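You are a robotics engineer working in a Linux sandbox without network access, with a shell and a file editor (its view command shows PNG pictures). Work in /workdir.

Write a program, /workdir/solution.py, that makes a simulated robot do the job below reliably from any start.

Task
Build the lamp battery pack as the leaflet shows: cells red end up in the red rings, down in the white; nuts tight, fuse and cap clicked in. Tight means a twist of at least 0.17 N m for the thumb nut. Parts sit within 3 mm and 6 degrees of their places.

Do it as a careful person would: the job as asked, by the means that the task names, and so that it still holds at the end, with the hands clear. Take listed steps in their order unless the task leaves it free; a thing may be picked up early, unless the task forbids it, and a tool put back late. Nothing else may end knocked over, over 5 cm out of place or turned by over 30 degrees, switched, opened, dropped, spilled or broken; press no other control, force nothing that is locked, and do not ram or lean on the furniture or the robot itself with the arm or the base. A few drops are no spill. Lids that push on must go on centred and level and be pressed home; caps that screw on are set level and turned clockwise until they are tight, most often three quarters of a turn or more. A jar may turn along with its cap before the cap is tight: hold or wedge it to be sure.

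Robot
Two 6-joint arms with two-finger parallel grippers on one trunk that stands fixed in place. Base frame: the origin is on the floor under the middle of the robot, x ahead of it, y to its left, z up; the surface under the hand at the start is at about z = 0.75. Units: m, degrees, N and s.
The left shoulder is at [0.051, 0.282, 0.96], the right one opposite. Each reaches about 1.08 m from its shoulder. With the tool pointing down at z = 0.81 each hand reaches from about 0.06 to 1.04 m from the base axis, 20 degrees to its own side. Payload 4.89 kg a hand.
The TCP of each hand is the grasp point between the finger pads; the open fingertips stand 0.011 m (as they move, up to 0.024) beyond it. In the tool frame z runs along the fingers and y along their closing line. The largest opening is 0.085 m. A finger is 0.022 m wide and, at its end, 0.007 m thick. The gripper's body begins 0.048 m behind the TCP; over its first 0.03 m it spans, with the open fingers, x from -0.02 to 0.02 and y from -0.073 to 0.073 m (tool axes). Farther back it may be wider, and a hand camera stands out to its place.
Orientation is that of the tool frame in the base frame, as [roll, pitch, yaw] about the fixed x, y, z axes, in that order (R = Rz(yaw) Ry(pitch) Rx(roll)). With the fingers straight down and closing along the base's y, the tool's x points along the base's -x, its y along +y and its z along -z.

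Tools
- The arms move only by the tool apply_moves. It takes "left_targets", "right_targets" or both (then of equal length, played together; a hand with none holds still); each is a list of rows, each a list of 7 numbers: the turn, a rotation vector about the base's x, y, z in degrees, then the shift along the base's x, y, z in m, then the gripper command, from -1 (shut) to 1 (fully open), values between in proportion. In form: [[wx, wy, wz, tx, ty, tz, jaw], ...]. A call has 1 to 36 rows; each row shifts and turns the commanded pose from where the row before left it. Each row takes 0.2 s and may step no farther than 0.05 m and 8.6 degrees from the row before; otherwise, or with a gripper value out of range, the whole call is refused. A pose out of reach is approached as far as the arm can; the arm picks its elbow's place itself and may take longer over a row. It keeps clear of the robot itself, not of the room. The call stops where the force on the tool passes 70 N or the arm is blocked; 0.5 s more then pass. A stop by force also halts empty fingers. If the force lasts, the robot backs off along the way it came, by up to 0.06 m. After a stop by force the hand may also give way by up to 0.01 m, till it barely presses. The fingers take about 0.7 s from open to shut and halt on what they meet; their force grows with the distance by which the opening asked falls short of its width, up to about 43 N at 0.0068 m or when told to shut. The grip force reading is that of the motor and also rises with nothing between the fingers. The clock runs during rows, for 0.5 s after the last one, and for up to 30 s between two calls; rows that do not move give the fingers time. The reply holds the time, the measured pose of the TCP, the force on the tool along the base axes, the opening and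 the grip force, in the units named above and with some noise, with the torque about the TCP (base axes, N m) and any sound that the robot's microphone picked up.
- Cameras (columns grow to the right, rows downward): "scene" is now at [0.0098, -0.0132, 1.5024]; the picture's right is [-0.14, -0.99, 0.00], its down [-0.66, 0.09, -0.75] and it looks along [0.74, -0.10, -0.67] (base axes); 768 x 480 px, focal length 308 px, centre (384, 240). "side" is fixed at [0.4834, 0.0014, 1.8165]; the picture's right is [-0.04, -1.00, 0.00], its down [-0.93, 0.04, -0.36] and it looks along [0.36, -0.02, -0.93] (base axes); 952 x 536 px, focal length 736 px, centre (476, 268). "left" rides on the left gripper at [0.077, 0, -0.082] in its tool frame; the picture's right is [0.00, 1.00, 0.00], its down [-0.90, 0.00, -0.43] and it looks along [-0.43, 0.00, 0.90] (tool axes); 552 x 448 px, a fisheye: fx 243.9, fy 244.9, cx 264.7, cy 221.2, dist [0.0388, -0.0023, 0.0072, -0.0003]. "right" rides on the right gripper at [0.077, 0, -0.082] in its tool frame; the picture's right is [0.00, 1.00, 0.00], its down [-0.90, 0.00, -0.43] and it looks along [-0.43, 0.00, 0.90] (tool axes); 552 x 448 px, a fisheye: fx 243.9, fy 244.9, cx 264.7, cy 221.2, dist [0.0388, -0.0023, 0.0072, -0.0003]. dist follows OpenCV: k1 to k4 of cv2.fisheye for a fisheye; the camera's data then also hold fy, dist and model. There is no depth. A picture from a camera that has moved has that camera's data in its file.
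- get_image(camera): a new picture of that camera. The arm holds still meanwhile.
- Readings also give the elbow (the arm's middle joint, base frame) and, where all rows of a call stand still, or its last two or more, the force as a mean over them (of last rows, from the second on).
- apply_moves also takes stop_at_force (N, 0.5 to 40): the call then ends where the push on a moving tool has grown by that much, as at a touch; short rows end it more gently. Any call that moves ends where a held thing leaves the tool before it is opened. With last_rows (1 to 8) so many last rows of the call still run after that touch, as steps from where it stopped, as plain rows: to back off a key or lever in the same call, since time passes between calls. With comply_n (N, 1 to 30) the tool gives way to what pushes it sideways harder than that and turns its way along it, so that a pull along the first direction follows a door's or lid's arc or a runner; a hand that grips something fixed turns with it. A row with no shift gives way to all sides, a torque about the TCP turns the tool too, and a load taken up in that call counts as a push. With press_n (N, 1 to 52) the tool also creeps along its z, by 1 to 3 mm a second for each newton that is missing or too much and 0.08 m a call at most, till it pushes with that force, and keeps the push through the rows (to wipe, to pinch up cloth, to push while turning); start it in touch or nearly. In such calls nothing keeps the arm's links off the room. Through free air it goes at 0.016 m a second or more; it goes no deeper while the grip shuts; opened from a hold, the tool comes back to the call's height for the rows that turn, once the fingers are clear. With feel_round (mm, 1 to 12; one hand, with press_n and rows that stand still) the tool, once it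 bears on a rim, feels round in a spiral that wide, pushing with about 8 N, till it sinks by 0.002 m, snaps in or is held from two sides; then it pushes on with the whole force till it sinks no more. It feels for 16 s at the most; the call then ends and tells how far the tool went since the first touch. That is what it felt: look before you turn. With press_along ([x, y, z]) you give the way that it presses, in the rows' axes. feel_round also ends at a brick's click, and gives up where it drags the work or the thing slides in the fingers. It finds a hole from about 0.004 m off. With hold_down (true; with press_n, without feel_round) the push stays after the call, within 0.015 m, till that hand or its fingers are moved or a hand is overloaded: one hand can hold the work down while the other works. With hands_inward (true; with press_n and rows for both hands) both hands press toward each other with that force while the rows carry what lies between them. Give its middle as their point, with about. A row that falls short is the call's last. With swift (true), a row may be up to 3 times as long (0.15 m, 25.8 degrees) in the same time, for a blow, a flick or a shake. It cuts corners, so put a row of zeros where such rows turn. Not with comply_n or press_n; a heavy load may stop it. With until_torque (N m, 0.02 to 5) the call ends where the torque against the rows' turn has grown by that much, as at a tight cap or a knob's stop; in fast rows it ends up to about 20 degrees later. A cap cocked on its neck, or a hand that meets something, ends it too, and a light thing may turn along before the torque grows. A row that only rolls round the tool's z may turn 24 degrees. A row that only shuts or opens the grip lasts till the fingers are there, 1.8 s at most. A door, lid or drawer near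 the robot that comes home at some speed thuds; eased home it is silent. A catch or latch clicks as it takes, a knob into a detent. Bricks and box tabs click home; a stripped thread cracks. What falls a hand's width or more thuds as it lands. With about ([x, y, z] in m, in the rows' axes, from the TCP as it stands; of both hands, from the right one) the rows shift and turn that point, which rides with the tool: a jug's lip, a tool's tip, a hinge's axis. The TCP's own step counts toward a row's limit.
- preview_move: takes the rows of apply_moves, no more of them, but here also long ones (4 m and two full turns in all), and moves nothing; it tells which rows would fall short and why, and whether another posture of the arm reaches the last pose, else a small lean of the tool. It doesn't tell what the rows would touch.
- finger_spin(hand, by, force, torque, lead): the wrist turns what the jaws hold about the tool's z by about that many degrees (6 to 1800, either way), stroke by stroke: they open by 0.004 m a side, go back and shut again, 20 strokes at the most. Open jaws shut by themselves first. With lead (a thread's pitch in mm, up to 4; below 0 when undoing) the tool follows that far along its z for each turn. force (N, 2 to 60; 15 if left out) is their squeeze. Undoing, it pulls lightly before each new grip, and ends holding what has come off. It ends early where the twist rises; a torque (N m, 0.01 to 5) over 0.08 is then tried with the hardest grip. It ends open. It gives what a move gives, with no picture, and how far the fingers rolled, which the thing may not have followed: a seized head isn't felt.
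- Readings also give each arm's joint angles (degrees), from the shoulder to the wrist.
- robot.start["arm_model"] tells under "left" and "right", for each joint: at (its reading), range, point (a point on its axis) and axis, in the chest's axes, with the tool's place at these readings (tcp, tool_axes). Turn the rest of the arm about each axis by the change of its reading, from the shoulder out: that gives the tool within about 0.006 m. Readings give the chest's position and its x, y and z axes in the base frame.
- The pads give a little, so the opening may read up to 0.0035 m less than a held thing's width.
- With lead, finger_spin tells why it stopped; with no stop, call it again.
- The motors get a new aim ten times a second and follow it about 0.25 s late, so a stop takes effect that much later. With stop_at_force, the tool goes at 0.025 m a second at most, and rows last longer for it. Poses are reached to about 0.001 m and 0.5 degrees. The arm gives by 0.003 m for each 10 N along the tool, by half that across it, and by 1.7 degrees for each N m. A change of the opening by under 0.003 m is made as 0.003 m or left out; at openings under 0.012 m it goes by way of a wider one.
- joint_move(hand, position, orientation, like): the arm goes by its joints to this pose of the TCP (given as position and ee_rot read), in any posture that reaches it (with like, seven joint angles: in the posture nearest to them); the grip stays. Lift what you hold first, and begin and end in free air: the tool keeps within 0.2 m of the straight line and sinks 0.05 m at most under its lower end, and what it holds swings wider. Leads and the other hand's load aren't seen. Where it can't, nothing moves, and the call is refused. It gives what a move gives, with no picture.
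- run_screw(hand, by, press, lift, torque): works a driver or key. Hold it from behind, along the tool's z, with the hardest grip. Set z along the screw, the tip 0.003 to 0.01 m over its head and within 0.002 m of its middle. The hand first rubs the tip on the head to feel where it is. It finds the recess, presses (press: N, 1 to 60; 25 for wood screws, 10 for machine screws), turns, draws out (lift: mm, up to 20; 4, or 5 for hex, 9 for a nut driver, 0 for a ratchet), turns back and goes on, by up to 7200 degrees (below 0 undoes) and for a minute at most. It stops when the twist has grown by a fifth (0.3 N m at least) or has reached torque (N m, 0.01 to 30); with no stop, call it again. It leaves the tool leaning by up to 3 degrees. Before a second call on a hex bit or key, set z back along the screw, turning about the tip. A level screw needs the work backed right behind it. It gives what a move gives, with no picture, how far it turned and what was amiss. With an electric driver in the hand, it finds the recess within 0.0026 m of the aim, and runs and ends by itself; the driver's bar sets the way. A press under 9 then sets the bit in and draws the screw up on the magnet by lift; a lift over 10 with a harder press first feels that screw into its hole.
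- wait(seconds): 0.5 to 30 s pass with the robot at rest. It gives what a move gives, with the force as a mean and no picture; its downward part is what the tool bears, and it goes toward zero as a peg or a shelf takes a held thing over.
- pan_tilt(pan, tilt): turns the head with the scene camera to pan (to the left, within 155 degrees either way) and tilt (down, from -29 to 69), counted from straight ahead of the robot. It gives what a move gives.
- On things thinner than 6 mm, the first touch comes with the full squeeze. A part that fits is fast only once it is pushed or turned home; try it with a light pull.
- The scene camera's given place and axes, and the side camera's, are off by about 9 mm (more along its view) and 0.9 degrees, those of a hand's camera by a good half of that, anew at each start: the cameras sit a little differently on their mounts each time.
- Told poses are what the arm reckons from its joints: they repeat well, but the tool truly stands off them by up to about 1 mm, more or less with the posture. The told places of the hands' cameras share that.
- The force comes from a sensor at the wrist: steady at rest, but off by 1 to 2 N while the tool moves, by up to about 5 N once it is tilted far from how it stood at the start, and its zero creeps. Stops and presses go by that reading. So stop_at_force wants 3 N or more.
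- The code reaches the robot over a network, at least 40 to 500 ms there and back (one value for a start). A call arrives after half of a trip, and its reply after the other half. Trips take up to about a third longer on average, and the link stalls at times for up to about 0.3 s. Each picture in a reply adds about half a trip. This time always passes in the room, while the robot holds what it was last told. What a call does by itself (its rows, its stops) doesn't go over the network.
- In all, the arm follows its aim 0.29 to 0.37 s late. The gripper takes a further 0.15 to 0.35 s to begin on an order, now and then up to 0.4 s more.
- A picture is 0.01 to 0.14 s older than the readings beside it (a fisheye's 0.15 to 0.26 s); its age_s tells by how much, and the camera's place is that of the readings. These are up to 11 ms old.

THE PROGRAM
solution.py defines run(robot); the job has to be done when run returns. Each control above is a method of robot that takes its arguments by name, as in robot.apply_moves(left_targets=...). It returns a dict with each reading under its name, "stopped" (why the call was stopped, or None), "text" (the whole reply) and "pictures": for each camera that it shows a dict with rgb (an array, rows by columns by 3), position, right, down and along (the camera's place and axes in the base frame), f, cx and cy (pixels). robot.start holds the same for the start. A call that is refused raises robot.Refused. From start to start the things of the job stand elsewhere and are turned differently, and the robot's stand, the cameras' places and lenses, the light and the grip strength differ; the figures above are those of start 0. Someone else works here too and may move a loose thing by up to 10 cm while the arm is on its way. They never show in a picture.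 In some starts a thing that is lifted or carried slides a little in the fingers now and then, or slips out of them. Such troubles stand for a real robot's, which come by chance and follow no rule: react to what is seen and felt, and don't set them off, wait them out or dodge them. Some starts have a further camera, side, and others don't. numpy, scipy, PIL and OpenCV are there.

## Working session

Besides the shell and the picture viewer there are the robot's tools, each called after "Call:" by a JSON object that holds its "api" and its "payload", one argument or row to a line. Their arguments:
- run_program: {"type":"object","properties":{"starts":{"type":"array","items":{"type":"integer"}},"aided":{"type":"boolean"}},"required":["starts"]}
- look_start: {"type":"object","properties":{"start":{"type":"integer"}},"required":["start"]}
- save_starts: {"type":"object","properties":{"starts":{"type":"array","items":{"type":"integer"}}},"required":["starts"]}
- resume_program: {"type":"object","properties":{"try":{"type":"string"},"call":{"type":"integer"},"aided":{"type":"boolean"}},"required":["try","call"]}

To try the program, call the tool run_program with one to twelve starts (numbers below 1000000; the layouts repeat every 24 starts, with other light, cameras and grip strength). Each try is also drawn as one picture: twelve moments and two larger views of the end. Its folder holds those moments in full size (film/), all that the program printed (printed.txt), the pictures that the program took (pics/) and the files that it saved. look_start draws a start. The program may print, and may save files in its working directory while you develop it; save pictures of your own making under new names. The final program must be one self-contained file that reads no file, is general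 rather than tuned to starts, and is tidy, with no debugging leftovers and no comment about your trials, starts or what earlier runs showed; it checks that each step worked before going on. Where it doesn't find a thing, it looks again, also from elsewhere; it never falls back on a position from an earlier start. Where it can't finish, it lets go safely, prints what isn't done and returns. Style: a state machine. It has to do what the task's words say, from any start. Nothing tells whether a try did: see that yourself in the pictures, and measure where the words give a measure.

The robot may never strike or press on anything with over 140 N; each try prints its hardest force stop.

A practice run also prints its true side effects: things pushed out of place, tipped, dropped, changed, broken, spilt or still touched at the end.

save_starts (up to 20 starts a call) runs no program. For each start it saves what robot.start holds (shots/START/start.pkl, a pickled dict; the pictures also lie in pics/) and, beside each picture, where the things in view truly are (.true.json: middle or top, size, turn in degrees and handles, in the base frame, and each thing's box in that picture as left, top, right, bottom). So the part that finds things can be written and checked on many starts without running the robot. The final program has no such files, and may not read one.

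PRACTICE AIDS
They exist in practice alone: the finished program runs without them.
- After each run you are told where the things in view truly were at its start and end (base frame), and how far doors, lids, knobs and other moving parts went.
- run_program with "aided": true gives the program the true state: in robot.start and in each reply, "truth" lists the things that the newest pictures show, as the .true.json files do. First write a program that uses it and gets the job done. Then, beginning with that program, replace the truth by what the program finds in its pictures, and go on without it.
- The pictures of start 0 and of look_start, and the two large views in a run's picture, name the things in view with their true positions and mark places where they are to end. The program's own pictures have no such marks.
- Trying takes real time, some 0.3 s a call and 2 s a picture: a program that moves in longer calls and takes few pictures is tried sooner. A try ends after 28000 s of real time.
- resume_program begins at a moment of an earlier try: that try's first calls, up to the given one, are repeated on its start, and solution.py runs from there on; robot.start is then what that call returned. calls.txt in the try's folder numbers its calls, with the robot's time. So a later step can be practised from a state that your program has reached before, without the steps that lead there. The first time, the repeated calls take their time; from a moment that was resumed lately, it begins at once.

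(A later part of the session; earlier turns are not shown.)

Call:
{"api": "run_program", "payload": {
  "starts": [0,1,2,3,7,9,12,15,21,38],
  "aided": true
}}

```text
start 0: the program ran to its end; ended at 912 s after 385 calls; force stops 0; side effects: none; picture: runs/013_start0/film.png
truly, at the start (base frame, m): battery cell middle [0.901, -0.186, 0.794], turned 45.0 degrees; battery cell middle [0.915, 0.175, 0.798], turned -90.0 degrees; battery cell middle [0.984, 0.229, 0.794], turned 121.0 degrees; battery cell middle [0.915, 0.275, 0.798], turned -90.0 degrees; battery cell middle [0.871, 0.08, 0.794], turned -113.0 degrees; battery cell middle [0.855, 0.175, 0.798], turned -90.0 degrees; battery cell middle [0.871, 0.345, 0.794], turned 72.0 degrees; battery cell middle [0.855, 0.225, 0.798], turned -90.0 degrees; circuit board middle [0.75, 0.141, 0.794], turned -90.0 degrees; contact plate middle [0.75, -0.28, 0.779], turned -90.0 degrees; pack cover middle [0.907, -0.382, 0.81], turned -127.0 degrees; plug fuse middle [0.741, 0.189, 0.765], turned -23.0 degrees; thumb nut middle [0.758, -0.097, 0.768], turned 17.0 degrees; thumb nut middle [0.783, -0.479, 0.763], turned 180.0 degrees; socket cap middle [0.75, 0.3, 0.777], turned -90.0 degrees; cell holder middle [0.84, -0.06, 0.814], turned -90.0 degrees
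truly, at the end (base frame, m): battery cell middle [0.861, -0.072, 0.8], turned 60.0 degrees; battery cell middle [0.818, -0.096, 0.8], turned -165.0 degrees; battery cell middle [0.818, -0.072, 0.8], turned 91.0 degrees; battery cell middle [0.861, -0.096, 0.8], turned -165.0 degrees; battery cell middle [0.819, -0.024, 0.8], turned -68.0 degrees; battery cell middle [0.819, -0.048, 0.8], turned -150.0 degrees; battery cell middle [0.861, -0.024, 0.8], turned 28.0 degrees; battery cell middle [0.861, -0.048, 0.8], turned -180.0 degrees; circuit board middle [0.84, 0.02, 0.796], turned -89.0 degrees; contact plate middle [0.84, -0.06, 0.84], turned -90.0 degrees; pack cover middle [0.544, -0.002, 0.798], turned -60.0 degrees; plug fuse middle [0.84, -0.14, 0.792], turned -89.0 degrees; thumb nut middle [0.758, -0.097, 0.768], turned 17.0 degrees; thumb nut middle [0.783, -0.479, 0.763], turned 180.0 degrees; socket cap middle [0.75, 0.3, 0.777], turned -90.0 degrees; cell holder middle [0.84, -0.06, 0.814], turned -90.0 degrees
Setback in verify: the contact plate is not seen in its seat
Setback in insert: the cover can't be fitted as it now lies in the fingers
~~~~~~~~~~~~~~^^^^^^^^^^^^^^
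  File "solution.py", line 426, in solve
    q = self.joints(T)
  File "solution.py", line 421, in joints
    return np.degrees([-bearing, q2, q3, q4, math.acos(-z @ aside),
                                             ~~~~~~~~~^^^^^^^^^^^^
ValueError: math domain error

start 1: the program ran to its end; ended at 920 s after 347 calls; force stops 0; side effects: none; picture: runs/013_start1/film.png
truly, at the start (base frame, m): battery cell middle [0.965, -0.128, 0.794], turned -31.0 degrees; battery cell middle [0.915, 0.225, 0.798], turned -90.0 degrees; battery cell middle [0.971, 0.272, 0.794], turned -53.0 degrees; battery cell middle [0.915, 0.325, 0.798], turned -90.0 degrees; battery cell middle [0.855, 0.175, 0.798], turned -90.0 degrees; battery cell middle [0.855, 0.225, 0.798], turned -90.0 degrees; battery cell middle [0.811, 0.383, 0.794], turned -48.0 degrees; battery cell middle [0.855, 0.275, 0.798], turned -90.0 degrees; circuit board middle [0.75, 0.191, 0.794], turned -90.0 degrees; contact plate middle [0.75, -0.23, 0.779], turned -90.0 degrees; pack cover middle [0.937, -0.262, 0.81], turned 74.0 degrees; plug fuse middle [0.723, 0.015, 0.765], turned 27.0 degrees; thumb nut middle [0.607, -0.306, 0.756], turned 14.0 degrees; thumb nut middle [0.835, -0.41, 0.768], turned 157.0 degrees; socket cap middle [0.75, 0.35, 0.777], turned -90.0 degrees; cell holder middle [0.84, -0.01, 0.814], turned -90.0 degrees
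truly, at the end (base frame, m): battery cell middle [0.82, 0.027, 0.8], turned -76.0 degrees; battery cell middle [0.82, -0.046, 0.8], turned -166.0 degrees; battery cell middle [0.862, 0.026, 0.8], turned -98.0 degrees; battery cell middle [0.862, -0.046, 0.8], turned 180.0 degrees; battery cell middle [0.82, -0.022, 0.8], turned -91.0 degrees; battery cell middle [0.82, 0.002, 0.8], turned -165.0 degrees; battery cell middle [0.862, -0.022, 0.8], turned -108.0 degrees; battery cell middle [0.862, 0.002, 0.8], turned -166.0 degrees; circuit board middle [0.841, 0.071, 0.796], turned -90.0 degrees; contact plate middle [0.841, -0.01, 0.84], turned -90.0 degrees; pack cover middle [0.544, 0.002, 0.798], turned 90.0 degrees; plug fuse middle [0.841, -0.089, 0.792], turned -88.0 degrees; thumb nut middle [0.607, -0.306, 0.756], turned 14.0 degrees; thumb nut middle [0.835, -0.41, 0.768], turned 157.0 degrees; socket cap middle [0.75, 0.35, 0.777], turned -90.0 degrees; cell holder middle [0.841, -0.009, 0.814], turned -90.0 degrees
Setback in insert: the cover can't be fitted as it now lies in the fingers
Setback in carry: no free way for the right hand
~~~~~~~~~~~~~~^^^^^^^^^^^^^^
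  File "solution.py", line 426, in solve
    q = self.joints(T)
  File "solution.py", line 421, in joints
    return np.degrees([-bearing, q2, q3, q4, math.acos(-z @ aside),
                                             ~~~~~~~~~^^^^^^^^^^^^
ValueError: math domain error

start 2: the program ran to its end; ended at 806 s after 352 calls; force stops 0; side effects: none; picture: runs/013_start2/film.png
truly, at the start (base frame, m): battery cell middle [0.955, 0.063, 0.794], turned 77.0 degrees; battery cell middle [0.915, 0.275, 0.798], turned -90.0 degrees; battery cell middle [1.002, 0.303, 0.794], turned -126.0 degrees; battery cell middle [0.915, 0.375, 0.798], turned -90.0 degrees; battery cell middle [0.892, 0.199, 0.794], turned -114.0 degrees; battery cell middle [0.855, 0.275, 0.798], turned -90.0 degrees; battery cell middle [0.806, 0.446, 0.794], turned 90.0 degrees; battery cell middle [0.855, 0.325, 0.798], turned -90.0 degrees; circuit board middle [0.75, 0.241, 0.794], turned -90.0 degrees; contact plate middle [0.75, -0.18, 0.779], turned -90.0 degrees; pack cover middle [0.971, -0.273, 0.81], turned 163.0 degrees; plug fuse middle [0.697, 0.045, 0.765], turned -23.0 degrees; thumb nut middle [0.752, -0.347, 0.768], turned 94.0 degrees; thumb nut middle [0.825, -0.211, 0.768], turned -24.0 degrees; socket cap middle [0.75, 0.4, 0.777], turned -90.0 degrees
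truly, at the end (base frame, m): battery cell middle [0.819, 0.028, 0.8], turned 66.0 degrees; battery cell middle [0.861, 0.052, 0.8], turned -165.0 degrees; battery cell middle [0.82, 0.076, 0.8], turned -126.0 degrees; battery cell middle [0.861, 0.004, 0.8], turned 180.0 degrees; battery cell middle [0.861, 0.076, 0.8], turned -144.0 degrees; battery cell middle [0.82, 0.052, 0.8], turned -165.0 degrees; battery cell middle [0.861, 0.028, 0.8], turned 93.0 degrees; battery cell middle [0.82, 0.004, 0.8], turned -166.0 degrees; circuit board middle [0.841, 0.12, 0.796], turned -91.0 degrees; contact plate middle [0.75, -0.18, 0.779], turned -90.0 degrees; pack cover middle [0.971, -0.273, 0.81], turned 163.0 degrees; plug fuse middle [0.848, -0.023, 0.8], turned -53.0 degrees; thumb nut middle [0.752, -0.347, 0.768], turned 93.0 degrees; thumb nut middle [0.825, -0.211, 0.768], turned -24.0 degrees; socket cap middle [0.75, 0.4, 0.777], turned -90.0 degrees; cell holder middle [0.84, 0.04, 0.814], turned -90.0 degrees
Setback in grasp: the cell has left the left hand
Setback in carry: the fuse has left the right hand
Setback in carry: the fuse has left the right hand
Setback in approach: things are not where they were round the fuse
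Setback in choose: no way to fit a fuse
   try: J.run()
         ~~~~~^^
  File "solution.py", line 1347, in run
    state = state()
  File "solution.py", line 1830, in g
    if _D.sb>_MAXSB: raise RuntimeError('dev: too many setbacks')
                     ^^^^^^^^^^^^^^^^^^^^^^^^^^^^^^^^^^^^^^^^^^^^
RuntimeError: dev: too many setbacks

start 3: the program ran to its end; ended at 958 s after 422 calls; force stops 0; side effects: none; picture: runs/013_start3/film.png
truly, at the start (base frame, m): battery cell middle [0.935, 0.005, 0.794], turned -125.0 degrees; battery cell middle [0.915, 0.125, 0.798], turned -90.0 degrees; battery cell middle [0.915, 0.175, 0.798], turned -90.0 degrees; battery cell middle [0.915, 0.225, 0.798], turned -90.0 degrees; battery cell middle [0.792, 0.034, 0.794], turned 140.0 degrees; battery cell middle [0.855, 0.125, 0.798], turned -90.0 degrees; battery cell middle [0.857, 0.277, 0.794], turned -96.0 degrees; battery cell middle [0.855, 0.175, 0.798], turned -90.0 degrees; circuit board middle [0.75, 0.091, 0.794], turned -90.0 degrees; contact plate middle [0.75, -0.33, 0.779], turned -90.0 degrees; pack cover middle [0.946, -0.369, 0.81], turned -117.0 degrees; plug fuse middle [0.677, -0.009, 0.765], turned 53.0 degrees; thumb nut middle [0.577, -0.378, 0.756], turned -27.0 degrees; thumb nut middle [0.821, -0.334, 0.768], turned 164.0 degrees; socket cap middle [0.75, 0.25, 0.777], turned -90.0 degrees; cell holder middle [0.84, -0.11, 0.814], turned -90.0 degrees
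truly, at the end (base frame, m): battery cell middle [0.818, -0.123, 0.8], turned -124.0 degrees; battery cell middle [0.818, -0.147, 0.8], turned -148.0 degrees; battery cell middle [0.818, -0.075, 0.8], turned -77.0 degrees; battery cell middle [0.86, -0.147, 0.8], turned -81.0 degrees; battery cell middle [0.86, -0.123, 0.8], turned 123.0 degrees; battery cell middle [0.818, -0.099, 0.8], turned -150.0 degrees; battery cell middle [0.86, -0.075, 0.8], turned -143.0 degrees; battery cell middle [0.86, -0.099, 0.8], turned -34.0 degrees; circuit board middle [0.839, -0.03, 0.796], turned -90.0 degrees; contact plate middle [0.75, -0.33, 0.779], turned -90.0 degrees; pack cover middle [0.946, -0.369, 0.81], turned -117.0 degrees; plug fuse middle [0.823, -0.184, 0.791], turned -156.0 degrees; thumb nut middle [0.577, -0.378, 0.756], turned -27.0 degrees; thumb nut middle [0.821, -0.334, 0.768], turned 164.0 degrees; socket cap middle [0.75, 0.25, 0.777], turned -90.0 degrees; cell holder middle [0.839, -0.111, 0.814], turned -90.0 degrees
Setback in grasp: the circuit board has left the left hand
Setback in grasp: the fingers missed the fuse
Setback in insert: the fuse has left the right hand
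Setback in insert: the fuse has left the right hand
Setback in approach: things are not where they were round the fuse
   try: J.run()
         ~~~~~^^
  File "solution.py", line 1347, in run
    state = state()
  File "solution.py", line 1830, in g
    if _D.sb>_MAXSB: raise RuntimeError('dev: too many setbacks')
                     ^^^^^^^^^^^^^^^^^^^^^^^^^^^^^^^^^^^^^^^^^^^^
RuntimeError: dev: too many setbacks

start 7: the program ran to its end; ended at 889 s after 356 calls; force stops 0; side effects: none; picture: runs/013_start7/film.png
truly, at the start (base frame, m): battery cell middle [0.953, 0.118, 0.794], turned -79.0 degrees; battery cell middle [0.915, 0.225, 0.798], turned -90.0 degrees; battery cell middle [0.972, 0.304, 0.794], turned 129.0 degrees; battery cell middle [0.915, 0.325, 0.798], turned -90.0 degrees; battery cell middle [0.81, 0.164, 0.794], turned 167.0 degrees; battery cell middle [0.855, 0.225, 0.798], turned -90.0 degrees; battery cell middle [0.895, 0.365, 0.794], turned -128.0 degrees; battery cell middle [0.855, 0.275, 0.798], turned -90.0 degrees; circuit board middle [0.75, 0.191, 0.794], turned -90.0 degrees; contact plate middle [0.75, -0.23, 0.779], turned -90.0 degrees; pack cover middle [0.972, -0.333, 0.81], turned -140.0 degrees; plug fuse middle [0.773, 0.263, 0.765], turned 16.0 degrees; thumb nut middle [0.614, -0.261, 0.756], turned -37.0 degrees; thumb nut middle [0.785, -0.389, 0.768], turned 119.0 degrees; socket cap middle [0.75, 0.35, 0.777], turned -90.0 degrees
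truly, at the end (base frame, m): battery cell middle [0.819, -0.021, 0.8], turned -80.0 degrees; battery cell middle [0.819, -0.045, 0.8], turned -61.0 degrees; battery cell middle [0.861, 0.027, 0.8], turned 83.0 degrees; battery cell middle [0.861, -0.046, 0.8], turned 169.0 degrees; battery cell middle [0.819, 0.026, 0.8], turned -149.0 degrees; battery cell middle [0.819, 0.003, 0.8], turned -166.0 degrees; battery cell middle [0.861, -0.021, 0.8], turned 172.0 degrees; battery cell middle [0.861, 0.003, 0.8], turned -165.0 degrees; circuit board middle [0.751, 0.228, 0.766], turned -84.0 degrees; contact plate middle [0.75, -0.23, 0.779], turned -90.0 degrees; pack cover middle [0.972, -0.333, 0.81], turned -140.0 degrees; plug fuse middle [0.773, 0.263, 0.765], turned -129.0 degrees; thumb nut middle [0.614, -0.261, 0.756], turned -37.0 degrees; thumb nut middle [0.785, -0.389, 0.768], turned 119.0 degrees; socket cap middle [0.75, 0.35, 0.777], turned -90.0 degrees; battery project board middle [0.84, -0.01, 0.765], turned -90.0 degrees
Setback in insert: the cell can't be fitted as it now lies in the fingers
Setback in approach: things are not where they were round the cell
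Setback in carry: the cell has left the left hand
Setback in insert: the circuit board does not go into its seat
Setback in approach: things are not where they were round the circuit board
   try: J.run()
         ~~~~~^^
  File "solution.py", line 1347, in run
    state = state()
  File "solution.py", line 1830, in g
    if _D.sb>_MAXSB: raise RuntimeError('dev: too many setbacks')
                     ^^^^^^^^^^^^^^^^^^^^^^^^^^^^^^^^^^^^^^^^^^^^
RuntimeError: dev: too many setbacks

start 9: the program ran to its end; ended at 1114 s after 420 calls; force stops 0; side effects: none; picture: runs/013_start9/film.png
truly, at the start (base frame, m): battery cell middle [0.983, -0.094, 0.794], turned 53.0 degrees; battery cell middle [0.915, 0.125, 0.798], turned -90.0 degrees; battery cell middle [1.057, 0.142, 0.759], turned 64.0 degrees; battery cell middle [0.915, 0.225, 0.798], turned -90.0 degrees; battery cell middle [0.863, 0.021, 0.794], turned 47.0 degrees; battery cell middle [0.855, 0.125, 0.798], turned -90.0 degrees; battery cell middle [0.79, 0.259, 0.794], turned -54.0 degrees; battery cell middle [0.855, 0.175, 0.798], turned -90.0 degrees; circuit board middle [0.75, 0.091, 0.794], turned -90.0 degrees; contact plate middle [0.75, -0.33, 0.779], turned -90.0 degrees; pack cover middle [0.936, -0.405, 0.81], turned 89.0 degrees; plug fuse middle [0.685, 0.181, 0.765], turned 134.0 degrees; thumb nut middle [0.707, -0.17, 0.768], turned -40.0 degrees; thumb nut middle [0.78, -0.537, 0.762], turned 179.0 degrees; socket cap middle [0.75, 0.25, 0.777], turned -90.0 degrees; cell holder middle [0.84, -0.11, 0.814], turned -90.0 degrees
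truly, at the end (base frame, m): battery cell middle [0.818, -0.121, 0.8], turned 37.0 degrees; battery cell middle [0.819, -0.145, 0.8], turned -147.0 degrees; battery cell middle [0.86, -0.121, 0.8], turned -39.0 degrees; battery cell middle [0.86, -0.145, 0.8], turned -166.0 degrees; battery cell middle [0.819, -0.073, 0.8], turned 78.0 degrees; battery cell middle [0.818, -0.097, 0.8], turned -147.0 degrees; battery cell middle [0.861, -0.074, 0.8], turned -102.0 degrees; battery cell middle [0.861, -0.097, 0.8], turned -32.0 degrees; circuit board middle [0.84, -0.03, 0.796], turned -90.0 degrees; contact plate middle [0.75, -0.33, 0.779], turned -90.0 degrees; pack cover middle [0.936, -0.405, 0.81], turned 89.0 degrees; plug fuse middle [0.837, -0.185, 0.791], turned -131.0 degrees; thumb nut middle [0.707, -0.17, 0.768], turned -40.0 degrees; thumb nut middle [0.78, -0.537, 0.762], turned 179.0 degrees; socket cap middle [0.75, 0.25, 0.777], turned -90.0 degrees; cell holder middle [0.84, -0.11, 0.814], turned -90.0 degrees
Setback in insert: the cell can't be fitted as it now lies in the fingers
Setback in grasp: the fingers missed the fuse
Setback in grasp: the fingers missed the fuse
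Setback in insert: the fuse has left the right hand
Setback in choose: no way to fit a fuse
   try: J.run()
         ~~~~~^^
  File "solution.py", line 1347, in run
    state = state()
  File "solution.py", line 1830, in g
    if _D.sb>_MAXSB: raise RuntimeError('dev: too many setbacks')
                     ^^^^^^^^^^^^^^^^^^^^^^^^^^^^^^^^^^^^^^^^^^^^
RuntimeError: dev: too many setbacks

start 12: the program ran to its end; ended at 1926 s after 929 calls; force stops 0; side effects: none; picture: runs/013_start12/film.png
truly, at the start (base frame, m): battery cell middle [1.034, -0.192, 0.778], turned -91.0 degrees; battery cell middle [0.915, 0.125, 0.798], turned -90.0 degrees; battery cell middle [1.051, 0.174, 0.759], turned -89.0 degrees; battery cell middle [0.915, 0.225, 0.798], turned -90.0 degrees; battery cell middle [0.874, 0.02, 0.794], turned -144.0 degrees; battery cell middle [0.855, 0.125, 0.798], turned -90.0 degrees; battery cell middle [0.819, 0.227, 0.794], turned -168.0 degrees; battery cell middle [0.855, 0.175, 0.798], turned -90.0 degrees; circuit board middle [0.75, 0.091, 0.794], turned -90.0 degrees; contact plate middle [0.75, -0.33, 0.779], turned -90.0 degrees; pack cover middle [0.926, -0.365, 0.81], turned -40.0 degrees; plug fuse middle [0.661, 0.245, 0.753], turned 3.0 degrees; thumb nut middle [0.685, -0.3, 0.768], turned -16.0 degrees; thumb nut middle [0.857, -0.496, 0.768], turned -101.0 degrees; socket cap middle [0.75, 0.25, 0.777], turned -90.0 degrees; cell holder middle [0.84, -0.11, 0.814], turned -90.0 degrees
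truly, at the end (base frame, m): battery cell middle [0.861, -0.123, 0.8], turned -176.0 degrees; battery cell middle [0.818, -0.147, 0.8], turned -151.0 degrees; battery cell middle [0.861, -0.074, 0.8], turned -48.0 degrees; battery cell middle [0.86, -0.146, 0.8], turned -74.0 degrees; battery cell middle [0.819, -0.074, 0.8], turned -114.0 degrees; battery cell middle [0.818, -0.099, 0.8], turned -151.0 degrees; battery cell middle [0.818, -0.122, 0.8], turned 162.0 degrees; battery cell middle [0.86, -0.098, 0.8], turned -31.0 degrees; circuit board middle [0.84, -0.03, 0.796], turned -90.0 degrees; contact plate middle [0.84, -0.11, 0.84], turned 90.0 degrees; pack cover middle [0.544, 0.0, 0.798], turned -60.0 degrees; plug fuse middle [0.839, -0.191, 0.793], turned -90.0 degrees; thumb nut middle [0.599, 0.159, 0.756], turned -59.0 degrees; thumb nut middle [0.857, -0.496, 0.768], turned -101.0 degrees; socket cap middle [0.75, 0.25, 0.777], turned -90.0 degrees
Setback in grasp: the fingers missed the fuse
Setback in insert: the cover can't be fitted as it now lies in the fingers
Not done: cover, thumb nut, thumb nut, socket cap

start 15: the program ran to its end; ended at 643 s after 260 calls; force stops 0; side effects: none; picture: runs/013_start15/film.png
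truly, at the start (base frame, m): battery cell middle [0.951, 0.087, 0.794], turned -118.0 degrees; battery cell middle [0.915, 0.175, 0.798], turned -90.0 degrees; battery cell middle [0.981, 0.231, 0.794], turned -34.0 degrees; battery cell middle [0.915, 0.275, 0.798], turned -90.0 degrees; battery cell middle [0.817, 0.102, 0.794], turned -43.0 degrees; battery cell middle [0.855, 0.175, 0.798], turned -90.0 degrees; battery cell middle [0.869, 0.393, 0.759], turned -173.0 degrees; battery cell middle [0.855, 0.225, 0.798], turned -90.0 degrees; circuit board middle [0.75, 0.141, 0.794], turned -90.0 degrees; contact plate middle [0.75, -0.28, 0.779], turned -90.0 degrees; pack cover middle [0.967, -0.334, 0.81], turned 78.0 degrees; plug fuse middle [0.697, 0.223, 0.765], turned -66.0 degrees; thumb nut middle [0.716, -0.481, 0.762], turned 178.0 degrees; thumb nut middle [0.8, -0.461, 0.768], turned 19.0 degrees; socket cap middle [0.75, 0.3, 0.777], turned -90.0 degrees; cell holder middle [0.84, -0.06, 0.814], turned -90.0 degrees
truly, at the end (base frame, m): battery cell middle [0.819, -0.072, 0.8], turned -133.0 degrees; battery cell middle [0.819, -0.096, 0.8], turned -164.0 degrees; battery cell middle [0.861, -0.024, 0.8], turned -64.0 degrees; battery cell middle [0.915, 0.275, 0.798], turned -90.0 degrees; battery cell middle [0.819, -0.024, 0.8], turned 1.0 degrees; battery cell middle [0.819, -0.048, 0.8], turned -165.0 degrees; battery cell middle [0.86, -0.072, 0.8], turned 34.0 degrees; battery cell middle [0.861, -0.096, 0.8], turned -75.0 degrees; circuit board middle [0.75, 0.141, 0.794], turned -90.0 degrees; contact plate middle [0.75, -0.28, 0.779], turned -90.0 degrees; pack cover middle [0.967, -0.334, 0.81], turned 78.0 degrees; plug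 fuse middle [0.697, 0.223, 0.765], turned -66.0 degrees; thumb nut middle [0.716, -0.481, 0.762], turned 178.0 degrees; thumb nut middle [0.8, -0.461, 0.768], turned 19.0 degrees; socket cap middle [0.75, 0.3, 0.777], turned -90.0 degrees; cell holder middle [0.84, -0.06, 0.814], turned -90.0 degrees
truly, parts that move: garage door second panel turns from -150 (shut) to 150 (open) degrees: -0 at the start, -0 to -0 on the way, -0 at the end
Setback in insert: the cell can't be fitted as it now lies in the fingers
Setback in approach: things are not where they were round the cell
Setback in approach: no free way for the right hand
Setback in approach: no free way for the right hand
Setback in approach: no free way for the right hand
   try: J.run()
         ~~~~~^^
  File "solution.py", line 1347, in run
    state = state()
  File "solution.py", line 1830, in g
    if _D.sb>_MAXSB: raise RuntimeError('dev: too many setbacks')
                     ^^^^^^^^^^^^^^^^^^^^^^^^^^^^^^^^^^^^^^^^^^^^
RuntimeError: dev: too many setbacks

start 21: the program ran to its end; ended at 1030 s after 397 calls; force stops 0; side effects: none; picture: runs/013_start21/film.png
truly, at the start (base frame, m): battery cell middle [0.961, -0.006, 0.794], turned -86.0 degrees; battery cell middle [0.915, 0.125, 0.798], turned -90.0 degrees; battery cell middle [0.992, 0.159, 0.794], turned 143.0 degrees; battery cell middle [0.915, 0.225, 0.798], turned -90.0 degrees; battery cell middle [0.8, 0.076, 0.794], turned -31.0 degrees; battery cell middle [0.855, 0.125, 0.798], turned -90.0 degrees; battery cell middle [0.856, 0.27, 0.794], turned 0.0 degrees; battery cell middle [0.855, 0.175, 0.798], turned -90.0 degrees; circuit board middle [0.75, 0.091, 0.794], turned -90.0 degrees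; contact plate middle [0.75, -0.33, 0.779], turned -90.0 degrees; pack cover middle [0.91, -0.38, 0.81], turned -90.0 degrees; plug fuse middle [0.779, -0.106, 0.77], turned -156.0 degrees; thumb nut middle [0.76, -0.168, 0.768], turned 114.0 degrees; thumb nut middle [0.894, -0.505, 0.768], turned 58.0 degrees; socket cap middle [0.75, 0.25, 0.777], turned -90.0 degrees; cell holder middle [0.84, -0.11, 0.814], turned -90.0 degrees
truly, at the end (base frame, m): battery cell middle [0.82, -0.122, 0.8], turned -86.0 degrees; battery cell middle [0.82, -0.147, 0.8], turned -152.0 degrees; battery cell middle [0.862, -0.074, 0.8], turned 113.0 degrees; battery cell middle [0.862, -0.146, 0.8], turned -88.0 degrees; battery cell middle [0.602, -0.004, 0.782], turned 12.0 degrees; battery cell middle [0.82, -0.098, 0.8], turned -151.0 degrees; battery cell middle [0.82, -0.075, 0.8], turned 5.0 degrees; battery cell middle [0.862, -0.098, 0.8], turned -31.0 degrees; circuit board middle [0.839, 0.03, 0.763], turned -2.0 degrees; contact plate middle [0.75, -0.33, 0.779], turned -90.0 degrees; pack cover middle [0.91, -0.38, 0.81], turned -90.0 degrees; plug fuse middle [0.778, -0.106, 0.769], turned -154.0 degrees; thumb nut middle [0.76, -0.168, 0.768], turned 114.0 degrees; thumb nut middle [0.894, -0.505, 0.768], turned 58.0 degrees; socket cap middle [0.75, 0.25, 0.777], turned -90.0 degrees; battery project board middle [0.84, -0.11, 0.765], turned -90.0 degrees
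Setback in insert: the cell can't be fitted as it now lies in the fingers
Setback in carry: the cell has left the right hand
Setback in insert: the cell does not go into its seat
Setback in approach: things are not where they were round the cell
Setback in verify: the circuit board is not seen in its seat
   try: J.run()
         ~~~~~^^
  File "solution.py", line 1347, in run
    state = state()
  File "solution.py", line 1830, in g
    if _D.sb>_MAXSB: raise RuntimeError('dev: too many setbacks')
                     ^^^^^^^^^^^^^^^^^^^^^^^^^^^^^^^^^^^^^^^^^^^^
RuntimeError: dev: too many setbacks

start 38: the program ran to its end; ended at 773 s after 290 calls; force stops 0; side effects: none; picture: runs/013_start38/film.png
truly, at the start (base frame, m): battery cell middle [1.003, 0.002, 0.794], turned 176.0 degrees; battery cell middle [0.915, 0.225, 0.798], turned -90.0 degrees; battery cell middle [0.915, 0.275, 0.798], turned -90.0 degrees; battery cell middle [0.915, 0.325, 0.798], turned -90.0 degrees; battery cell middle [0.868, 0.149, 0.794], turned 18.0 degrees; battery cell middle [0.855, 0.225, 0.798], turned -90.0 degrees; battery cell middle [0.785, 0.308, 0.794], turned -42.0 degrees; battery cell middle [0.855, 0.275, 0.798], turned -90.0 degrees; circuit board middle [0.75, 0.191, 0.794], turned -90.0 degrees; contact plate middle [0.75, -0.23, 0.779], turned -90.0 degrees; pack cover middle [0.873, -0.417, 0.81], turned 152.0 degrees; plug fuse middle [0.688, 0.123, 0.765], turned 177.0 degrees; thumb nut middle [0.703, -0.092, 0.768], turned -102.0 degrees; thumb nut middle [0.831, -0.297, 0.768], turned -13.0 degrees; socket cap middle [0.75, 0.35, 0.777], turned -90.0 degrees; cell holder middle [0.84, -0.01, 0.814], turned -90.0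 degrees
truly, at the end (base frame, m): battery cell middle [0.819, 0.026, 0.8], turned -169.0 degrees; battery cell middle [0.819, -0.046, 0.8], turned -165.0 degrees; battery cell middle [0.861, 0.026, 0.8], turned -125.0 degrees; battery cell middle [0.861, -0.046, 0.8], turned -180.0 degrees; battery cell middle [0.819, -0.022, 0.8], turned 18.0 degrees; battery cell middle [0.819, 0.002, 0.8], turned -166.0 degrees; battery cell middle [0.861, -0.021, 0.8], turned -102.0 degrees; battery cell middle [0.861, 0.002, 0.8], turned -165.0 degrees; circuit board middle [0.75, 0.191, 0.794], turned -90.0 degrees; contact plate middle [0.75, -0.23, 0.779], turned -90.0 degrees; pack cover middle [0.873, -0.417, 0.81], turned 152.0 degrees; plug fuse middle [0.688, 0.123, 0.765], turned 177.0 degrees; thumb nut middle [0.703, -0.092, 0.768], turned -102.0 degrees; thumb nut middle [0.831, -0.297, 0.768], turned -13.0 degrees; socket cap middle [0.75, 0.35, 0.777], turned -90.0 degrees; cell holder middle [0.84, -0.01, 0.814], turned -90.0 degrees
Setback in approach: things are not where they were round the cell
Setback in choose: no way to fit a circuit board
Setback in choose: no way to fit a circuit board
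Setback in choose: no way to fit a circuit board
Setback in choose: no way to fit a circuit board
   try: J.run()
         ~~~~~^^
  File "solution.py", line 1347, in run
    state = state()
  File "solution.py", line 1830, in g
    if _D.sb>_MAXSB: raise RuntimeError('dev: too many setbacks')
                     ^^^^^^^^^^^^^^^^^^^^^^^^^^^^^^^^^^^^^^^^^^^^
RuntimeError: dev: too many setbacks
```

```bash
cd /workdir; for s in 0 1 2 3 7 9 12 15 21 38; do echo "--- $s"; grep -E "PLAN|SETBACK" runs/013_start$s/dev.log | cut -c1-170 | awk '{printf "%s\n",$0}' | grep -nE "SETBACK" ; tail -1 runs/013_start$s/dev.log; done
```

```text
--- 0
12:!! SETBACK the contact plate is not seen in its seat
14:!! SETBACK the cover can't be fitted as it now lies in the fingers
cpu 150.28932789
--- 1
14:!! SETBACK the cover can't be fitted as it now lies in the fingers
15:!! SETBACK no free way for the right hand
cpu 94.591271714
--- 2
2:!! SETBACK the cell has left the left hand
13:!! SETBACK the fuse has left the right hand
16:!! SETBACK the fuse has left the right hand
18:!! SETBACK things are not where they were round the fuse
19:!! SETBACK no way to fit a fuse
20:!! SETBACK no way to fit a fuse
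cpu 96.320948136
--- 3
10:!! SETBACK the circuit board has left the left hand
14:!! SETBACK the fingers missed the fuse
16:!! SETBACK the fuse has left the right hand
19:!! SETBACK the fuse has left the right hand
21:!! SETBACK things are not where they were round the fuse
22:!! SETBACK no way to fit a fuse
cpu 105.871885525
--- 7
7:!! SETBACK the cell can't be fitted as it now lies in the fingers
9:!! SETBACK things are not where they were round the cell
13:!! SETBACK the cell has left the left hand
16:!! SETBACK the circuit board does not go into its seat
18:!! SETBACK things are not where they were round the circuit board
19:!! SETBACK no way to fit a circuit board
cpu 97.861681447
--- 9
10:!! SETBACK the cell can't be fitted as it now lies in the fingers
15:!! SETBACK the fingers missed the fuse
17:!! SETBACK the fingers missed the fuse
19:!! SETBACK the fuse has left the right hand
20:!! SETBACK no way to fit a fuse
21:!! SETBACK no way to fit a fuse
cpu 105.23159068
--- 12
14:!! SETBACK the fingers missed the fuse
19:!! SETBACK the cover can't be fitted as it now lies in the fingers
cpu 156.579309636
--- 15
8:!! SETBACK the cell can't be fitted as it now lies in the fingers
10:!! SETBACK things are not where they were round the cell
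13:!! SETBACK no free way for the right hand
15:!! SETBACK no free way for the right hand
17:!! SETBACK no free way for the right hand
19:!! SETBACK no free way for the right hand
cpu 90.306444648
--- 21
9:!! SETBACK the cell can't be fitted as it now lies in the fingers
11:!! SETBACK the cell has left the right hand
13:!! SETBACK the cell does not go into its seat
15:!! SETBACK things are not where they were round the cell
18:!! SETBACK the circuit board is not seen in its seat
19:!! SETBACK no way to fit a circuit board
cpu 100.93739303
--- 38
2:!! SETBACK things are not where they were round the cell
11:!! SETBACK no way to fit a circuit board
12:!! SETBACK no way to fit a circuit board
13:!! SETBACK no way to fit a circuit board
14:!! SETBACK no way to fit a circuit board
15:!! SETBACK no way to fit a circuit board
cpu 138.268239697
```

```bash
cd /workdir && awk '/PLAN fuse/{f=1} f' runs/013_start0/dev.log | cut -c1-230 | head -190
```

```text
   PLAN fuse right [-103.8  250.1  -22.2] -> [  0.5 -80.2   6.7] seat cost 5.0 tilts [60, 30] camera -90 hold [ -0.  -19.2  21.3]
== approach at call 298 t722
  299 t730 l rows36  [-441.8  557.7  293.3] F [ 0.6 -0.4 -0.2] w14.0 
  300 t732 l rows3  [-441.6  557.8  293.3] F [ 0.5 -0.2 -0.3] w14.0 
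  301 t740 r rows36  [-124.   257.9  235.9] F [0.6 1.8 0.1] w28.1 
  302 t743 r rows12  [-123.4  258.3   51.3] F [ 0.7  1.5 -0.4] w28.1 
  303 look
  304 t747 r rows18  [-123.4  258.5   42. ] F [ 0.6  2.1 -0.1] w28.1 
  305 look
      fit fuse met 0.84 [-103.6  250.5  -23.9] moved [ 0.2  0.4 -1.7] [ 0.   0.1 -0.4] err [-0.9 -0.  -0.9] truetilt 90 yaw -23.0
      fit fuse met 0.89 [-103.1  250.7  -23.3] moved [ 0.6  0.6 -1.1] [2.4 5.  0. ] err [-0.5  0.1 -0.7] truetilt 90 yaw -23.0
      fit fuse met 0.88 [-103.1  250.6  -23.4] moved [ 0.1 -0.  -0.1] [-0.2  0.3 -0.2] err [-0.4  0.1 -0.8] truetilt 90 yaw -23.0
      fit fuse met 0.92 [-103.5  250.4  -24.4] moved [ 0.1 -0.1 -0.5] [ 0.1  0.1 -0. ] err [-0.8 -0.1 -1.4] truetilt 90 yaw -23.0
== grasp at call 305 t747
  306 t749 r rows2  [-123.6  258.7   40.8] F [ 0.5  1.5 -0.4] w28.1 
  307 t752 r rows12 {'sf': 5} [-123.5  258.5   -5.1] F [0.6 1.7 0. ] w28.1 
  308 look
      fit fuse met 0.84 [-103.1  250.1  -24.7] moved [ 0.4 -0.4 -0.8] [0.3 0.1 0.1] err [-0.4 -0.4 -1.7] truetilt 90 yaw -22.0
      fit fuse met 0.83 [-103.5  250.5  -23.9] moved [ 0. -0.  0.] [ 0.1  0.1 -0.1] err [-0.8 -0.1 -0.9] truetilt 90 yaw -22.0
  309 t753 r rows2  [-123.   258.6   -4.8] F [ 0.5  1.9 -0.2] w28.1 
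  310 t755 r rows1  [-123.1  258.6   -4.6] F [0.5 2.  0.3] w18.8 
  311 t757 r rows6  [-123.3  258.6   29.6] F [ 0.7  1.5 -1. ] w18.8 
== carry at call 311 t757
  312 look
      track fuse sup 28>41 [-103.2  250.2   10.3] moved [ 0.5 -0.3 -0. ] [ 0.2  0.5 -0. ] err [-0.5 -0.3 -0.7] truetilt 90 yaw -52.0
  313 t765 r rows36  [ -63.8 -120.8  111.9] F [-1.5  0.2 -1.8] w18.8 
  314 t767 r rows7  [  0.6 -99.5  55. ] F [-1.5  0.3 -1.9] w18.8 
== insert at call 314 t767
  315 look
      track fuse sup 21>25 [  0.5 -80.5  32.9] moved [ 0.  -0.1 -0.1] [-0.2 -0.  -0. ] err [-0.6  0.5 -0.1] truetilt 1 yaw -90.0
      track holder sup 5>14 [-0.3  0.4 -0.7] moved [-0.8  0.6  0.2] [-0.  -0.   0.1] err [-0.2  0.5 -0.2] truetilt 0 yaw -90.0
  316 t769 r rows2  [  0.5 -98.6  54.2] F [-1.3  0.  -1.9] w18.8 
  317 t770 r rows3 {'sf': 5} [ -0.4 -98.5  42.9] F [-1.1  0.5 -1.5] w18.8 
  318 look
      track fuse sup 10>23 [ -0.5 -79.4  20.6] moved [ 0.  -0.1 -0.3] [ 0.  0. -0.] err [-0.5  0.6 -0.4] truetilt 1 yaw -90.0
      track holder sup 8>11 [-0.1 -0.  -0.7] moved [ 0.2 -0.4  0. ] [ 0.  -0.  -0.1] err [-0.1  0.  -0.2] truetilt 0 yaw -90.0
  319 t772 r rows2  [ -0.8 -99.3  40.7] F [-1.2  0.5 -1.7] w18.8 
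  320 t774 r rows10 {'sf': 5} [  0.3 -99.8  36.1] F [-0.9  0.6 -1. ] w18.8 ['TOUCH 8']
  321 t792 r rows6 {'press_n': 10, 'feel_round': 2} [  0.2 -99.8  33.2] F [-2.  0.  4.] w18.8 ['the right: [-0.0002, -0.0003, -0.0027]']
  322 t793 r rows6 {'press_n': 18} [   0.8 -100.2   32.2] F [-4.3 -0.1 17.8] w18.8 
  323 t795 r rows6 {'press_n': 32} [  0.3 -99.9  27.4] F [-8.8 -1.2 31.4] w19.2 ['heard: snap']
  324 t797 r rows6 {'press_n': 2} [  0.3 -99.4  27.8] F [0.  2.3 2.4] w19.2 
== release at call 324 t797
  325 t799 r rows1  [  0.3 -99.4  27.8] F [-1.4 -0.1 -2.1] w28.8 
  326 t801 r rows5  [  -0.4 -100.3   55.7] F [-1.6  0.4 -2.2] w28.8 
== verify at call 326 t801
  327 look
      track holder sup 19>25 [-0.5  0.7 -0.5] moved [-0.4  0.7  0.2] [-0.  -0.   0.3] err [-0.5  0.7  0. ] truetilt 0 yaw -90.0
      fit fuse met 1.00 [ -0.5 -80.3   6.9] moved [-0.4 -0.7 -0.2] [-0.  -0.3  0.6] err [-0.5 -0.3 -1.1] truetilt 3 yaw -89.0
== choose at call 327 t801
   PLAN contact plate right [ -90.2 -220.   -13. ] -> [-0.5  0.8 47.6] seat cost 0.4 tilts [0, 0] camera -90 hold [ 0.   3.  25.7]
== approach at call 327 t801
  328 t807 r rows24  [ -90.  -217.    67.4] F [0.  0.  0.8] w23.6 
  329 look
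  330 t811 r rows18  [ -89.8 -217.    57.5] F [ 0.1 -0.3  0.8] w23.6 
  331 look
      fit contact plate met 0.98 [ -90.2 -219.9  -13.2] moved [ 0.   0.  -0.1] [ 0.   0.4 -0. ] err [-0.2  0.1  0.3] truetilt 0 yaw -90.0
      fit contact plate met 1.00 [ -90.3 -219.8  -13.5] moved [-0.1  0.2 -0.4] [0.3 0.3 0.1] err [-0.3  0.2 -0. ] truetilt 0 yaw -90.0
== grasp at call 331 t811
  332 t813 r rows2  [ -89.8 -216.9   57.7] F [0.2 0.  0.9] w23.6 
  333 t816 r rows12 {'sf': 5} [ -90.6 -216.7   11.6] F [-0.4 -0.8  1. ] w23.6 
  334 look
      fit contact plate met 0.72 [ -90.4 -219.7  -13.6] moved [-0.1  0.3 -0.4] [ 0.4 -0.1  0. ] err [-0.3  0.3 -0.1] truetilt 0 yaw -90.0
      fit contact plate met 0.90 [ -90.2 -219.8  -13.3] moved [-0.   0.1 -0.1] [0.1 0.2 0. ] err [-0.2  0.2  0.2] truetilt 0 yaw -90.0
  335 t818 r rows2  [ -89.3 -216.9   12.7] F [-0.2 -0.6  0.5] w23.6 
  336 t819 r rows1  [ -89.3 -216.9   12.6] F [-0.1 -0.4  0.2] w14.0 
  337 t821 r rows6  [ -89.1 -217.    47.6] F [-0.1 -0.8 -0.8] w14.0 
== carry at call 337 t821
  338 look
      track contact plate sup 88>88 [ -89.5 -219.7   21.4] moved [-0.   0.2 -0.3] [ 0.3 -0.   0. ] err [-0.4  0.2 -1.1] truetilt 0 yaw -90.0
  339 t825 r rows16  [ -1.1   3.6 124. ] F [ 0.  -0.6 -0.2] w14.0 
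== insert at call 339 t825
  340 look
      track contact plate sup 98>97 [-1.   0.7 97.7] moved [ 0.1 -0.  -0.2] [ 0.2 -0.1  0.1] err [-0.   0.7 -0.8] truetilt 1 yaw -90.0
      track holder sup 0>0 [-0.5  0.7 -0.5] moved [0. 0. 0.] [-0. -0. -0.] err [-0.5  0.7  0.1] truetilt 0 yaw -90.0
  341 t827 r rows2  [ -0.3   4.3 124. ] F [-0.2 -0.4 -0.1] w14.0 
  342 t828 r rows3 {'sf': 5} [ -0.2   4.2 114.4] F [-0.3 -0.6  0. ] w14.0 
  343 look
      track contact plate sup 98>98 [-0.1  1.2 88.2] moved [ 0.  -0.1  0.2] [-0.  0. -0.] err [-0.1  0.2 -0.3] truetilt 1 yaw -90.0
      track holder sup 0>0 [-0.5  0.7 -0.5] moved [0. 0. 0.] [ 0. -0. -0.] err [-0.5  0.7  0.1] truetilt 0 yaw -90.0
  344 t830 r rows2  [ -0.1   4.3 112.1] F [-0.1  0.   0.2] w14.0 
  345 t834 r rows28 {'sf': 5} [ 0.4  3.9 92.9] F [ 0.1 -0.5  1.3] w14.0 ['TOUCH 17']
  346 t839 r rows6 {'press_n': 10, 'feel_round': 2} [-0.2  2.5 73.7] F [0.  0.  1.7] w14.0 ['the right: [-0.0005, -0.0012, -0.0191]', 'stopped in row 6 (right hand): it sank and bears again, or is held from two sides']
== release at call 346 t839
  347 t840 r rows1  [-0.2  2.6 73.6] F [-0.4 -0.3  0.6] w24.0 
  348 t842 r rows5  [ -0.    2.8 103.3] F [ 0.  -0.2  0. ] w24.0 
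== verify at call 348 t842
  349 look
      track holder sup 0>1 [-1.   0.9 -0.5] moved [-0.5  0.2  0. ] [-0.  -0.  -0.2] err [-0.8  1.1  0.3] truetilt 0 yaw -90.0
      fit contact plate met 0.10 [-0.5  1.8 48.8] moved [-0.2 -0.   0. ] [ 0.  -0.1 -0.1] err [-0.5  1.9  1.4] truetilt 0 yaw -90.0
!! SETBACK the contact plate is not seen in its seat
== recover at call 349 t842
== choose at call 349 t842
== search at call 349 t842
  350 t845 r rows9  [ -6.8  -0.6 130.3] F [ 0.4 -0.3  0. ] w24.0 
  351 t848 r rows13  [ -1.1   1.4 163.8] F [-0.3 -0.3  0.2] w85.3 
  352 look
  353 t852 r rows14  [-17.8 -46.9 156.8] F [-0.1  0.5 -0.8] w85.3 
  354 look
  355 t855 r rows14  [-18.7  -6.8 162.4] F [ 0.4 -0.5  0.2] w85.3 
  356 look
  357 t859 r rows14  [-49.1  20.5 156.9] F [0.4 0.6 0.2] w85.3 
  358 look
  359 t863 r rows14  [ -0.4   0.9 164. ] F [-0.1 -0.5  0.2] w85.3 
  360 look
   missing []
== choose at call 360 t863
== choose at call 360 t863
   PLAN cover right [  66.8 -321.9   13.4] -> [-0.6  1.4 26.2] seat cost 1.0 tilts [0, 1] camera -180 hold [ 0.   0.  65.3]
== approach at call 360 t863
  361 t869 r rows17  [  66.7 -321.4  133.9] F [ 0.  -0.3  0.7] w34.8 
  362 look
  363 t874 r rows18  [  66.7 -321.3  123.8] F [-0.1 -0.5  0.6] w34.8 
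  364 look
      fit cover met 0.94 [  66.8 -322.2   13.6] moved [-0.1 -0.3  0.1] [0. 0. 0.] err [-0.2 -0.2 -0.4] truetilt 0 yaw -127.0
      fit cover met 0.93 [  66.9 -322.2   13.3] moved [ 0.1  0.1 -0.2] [-0.1 -0.  -0. ] err [-0.1 -0.2 -0.7] truetilt 0 yaw -127.0
== grasp at call 364 t874
  365 t875 r rows2  [  66.7 -322.3  123.8] F [ 0.1 -0.4  0.8] w34.8 
  366 t878 r rows12 {'sf': 5} [  66.9 -322.5   79.6] F [-0.1 -0.1  0.5] w34.8 
  367 look
      fit cover met 0.86 [  66.9 -322.    13.3] moved [ 0.1  0.2 -0.3] [-0.  -0.2 -0. ] err [-0.2 -0.  -0.7] truetilt 0 yaw -127.0
      fit cover met 0.92 [  66.8 -322.2   13.3] moved [ 0.1  0.1 -0.2] [ 0.  -0.1  0. ] err [-0.2 -0.2 -0.7] truetilt 0 yaw -127.0
  368 t880 r rows2  [  66.9 -321.6   78.3] F [-0.2 -0.5  0.2] w34.8 
  369 t881 r rows1  [  66.8 -321.6   78.3] F [-0.4 -0.5  0.2] w26.0 
  370 t883 r rows6  [  67.1 -321.6  113.6] F [ 0.  -0.3 -1.8] w26.0 
== carry at call 370 t883
  371 look
      track cover sup 68>149 [  67.2 -321.3   48.3] moved [-0.3  0.5 -0.3] [0.  0.  0.1] err [-0.8 -0.3 -0.7] truetilt 0 yaw -127.0
  372 t888 r rows22  [  2.3   4.8 200.7] F [-0.2 -0.6 -1.1] w26.0 
== insert at call 372 t888
  373 look
      track cover sup 147>159 [  2.1   4.9 135.6] moved [0.4 0.1 0.1] [ 0.  -0.1  0. ] err [ 0.2 -0.1 -0.4] truetilt 0 yaw -90.0
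      track holder sup 0>0 [-1.   0.9 -0.5] moved [0. 0. 0.] [ 0. -0. -0.] err [-0.6  1.4  0.7] truetilt 0 yaw -90.0
  374 t890 r rows2  [  6.9  13.6 210.6] F [-0.1 -0.7 -1.9] w26.0 
  375 t895 r rows23 {'sf': 5} [  5.    9.2 121. ] F [-0.1 -0.1 -0.9] w26.0 
  376 look
      track cover sup 159>163 [ 4.9  9.3 56.2] moved [-0.1 -0.   0.3] [-0.   0.1 -0. ] err [-0.   0.3 -0.8] truetilt 0 yaw -90.0
      track holder sup 0>0 [-1.   0.9 -0.5] moved [0. 0. 0.] [-0. -0.  0.] err [0.1 2.7 2.1] truetilt 0 yaw -90.0
!! SETBACK the cover can't be fitted as it now lies in the fingers
== recover at call 376 t895
  377 t897 r rows3  [  5.    9.1 121.2] F [-0.1  0.2 -0.8] w26.0 
== stow at call 377 t897
  378 t899 r rows5  [  4.5   9.4 151.1] F [ 0.1 -0.3 -1.7] w26.0 
== carry at call 378 t899
  379 look
      track cover sup 134>144 [ 4.4  9.4 86.2] moved [-0.1 -0.1 -0.1] [-0. -0. -0.] err [ 0.4  0.4 -0.8] truetilt 0 yaw -90.0
  380 t905 r rows23  [-296.1   58.5   86.4] F [-0.1  0.  -1. ] w26.0 
== set_down at call 380 t905
  381 look
      track cover sup 102>165 [-295.9   59.1   21.6] moved [0.3 0.2 0.1] [ 0. -0. -0.] err [ 0.1  1.1 -0.4] truetilt 0 yaw -60.0
  382 t906 r rows2  [-296.    58.6   77.1] F [ 0.1 -0.2 -0.9] w26.0 
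  383 t909 r rows13 {'sf': 3.5} [-295.8   58.5   66.6] F [-0.3 -0.8  1.3] w26.0 ['TOUCH 12']
== release at call 383 t909
  384 t910 r rows1  [-295.8   58.5   66.6] F [ 0.  -0.5  0.4] w35.2 
  385 t912 r rows5  [-295.7   58.8   96.4] F [ 0.1 -0.6  0. ] w35.2 
== choose at call 385 t912
Traceback (most recent call last):
  File "solution.py", line 1846, in run
    try: J.run()
         ~~~~~^^
  File "solution.py", line 1347, in run
    state = state()
  File "solution.py", line 1827, in g
    try: nxt=f(self)
             ~^^^^^^
  File "solution.py", line 1553, in choose
    self.transfer = self.plan(parts, Site([T for home in homes for T in home.equivalents()], seats[0].rim, seats[0].rise - seats[0].short))
                    ~~~~~~~~~^^^^^^^^^^^^^^^^^^^^^^^^^^^^^^^^^^^^^^^^^^^^^^^^^^^^^^^^^^^^^^^^^^^^^^^^^^^^^^^^^^^^^^^^^^^^^^^^^^^^^^^^^^^^^^
  File "solution.py", line 1564, in plan
    if transfer := way(part, goal):
                   ~~~^^^^^^^^^^^^
  File "solution.py", line 1288, in direct
    return self.transfer(part, self.origin(part), goal)
           ~~~~~~~~~~~~~^^^^^^^^^^^^^^^^^^^^^^^^^^^^^^^
  File "solution.py", line 1257, in transfer
    extra, index = stance(hand, [T @ hold for T in poses], opening_for(width), solids, rise)
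                   ~~~~~~^^^^^^^^^^^^^^^^^^^^^^^^^^^^^^^^^^^^^^^^^^^^^^^^^^^^^^^^^^^^^^^^^^^
  File "solution.py", line 1219, in stance
    q = hand.joints(T)
  File "solution.py", line 989, in joints
    return self.kinematics.solve(self.jig @ T)
           ~~~~~~~~~~~~~~~~~~~~~^^^^^^^^^^^^^^
  File "solution.py", line 426, in solve
    q = self.joints(T)
  File "solution.py", line 421, in joints
    return np.degrees([-bearing, q2, q3, q4, math.acos(-z @ aside),
                                             ~~~~~~~~~^^^^^^^^^^^^
ValueError: math domain error

cpu 150.28932789
```

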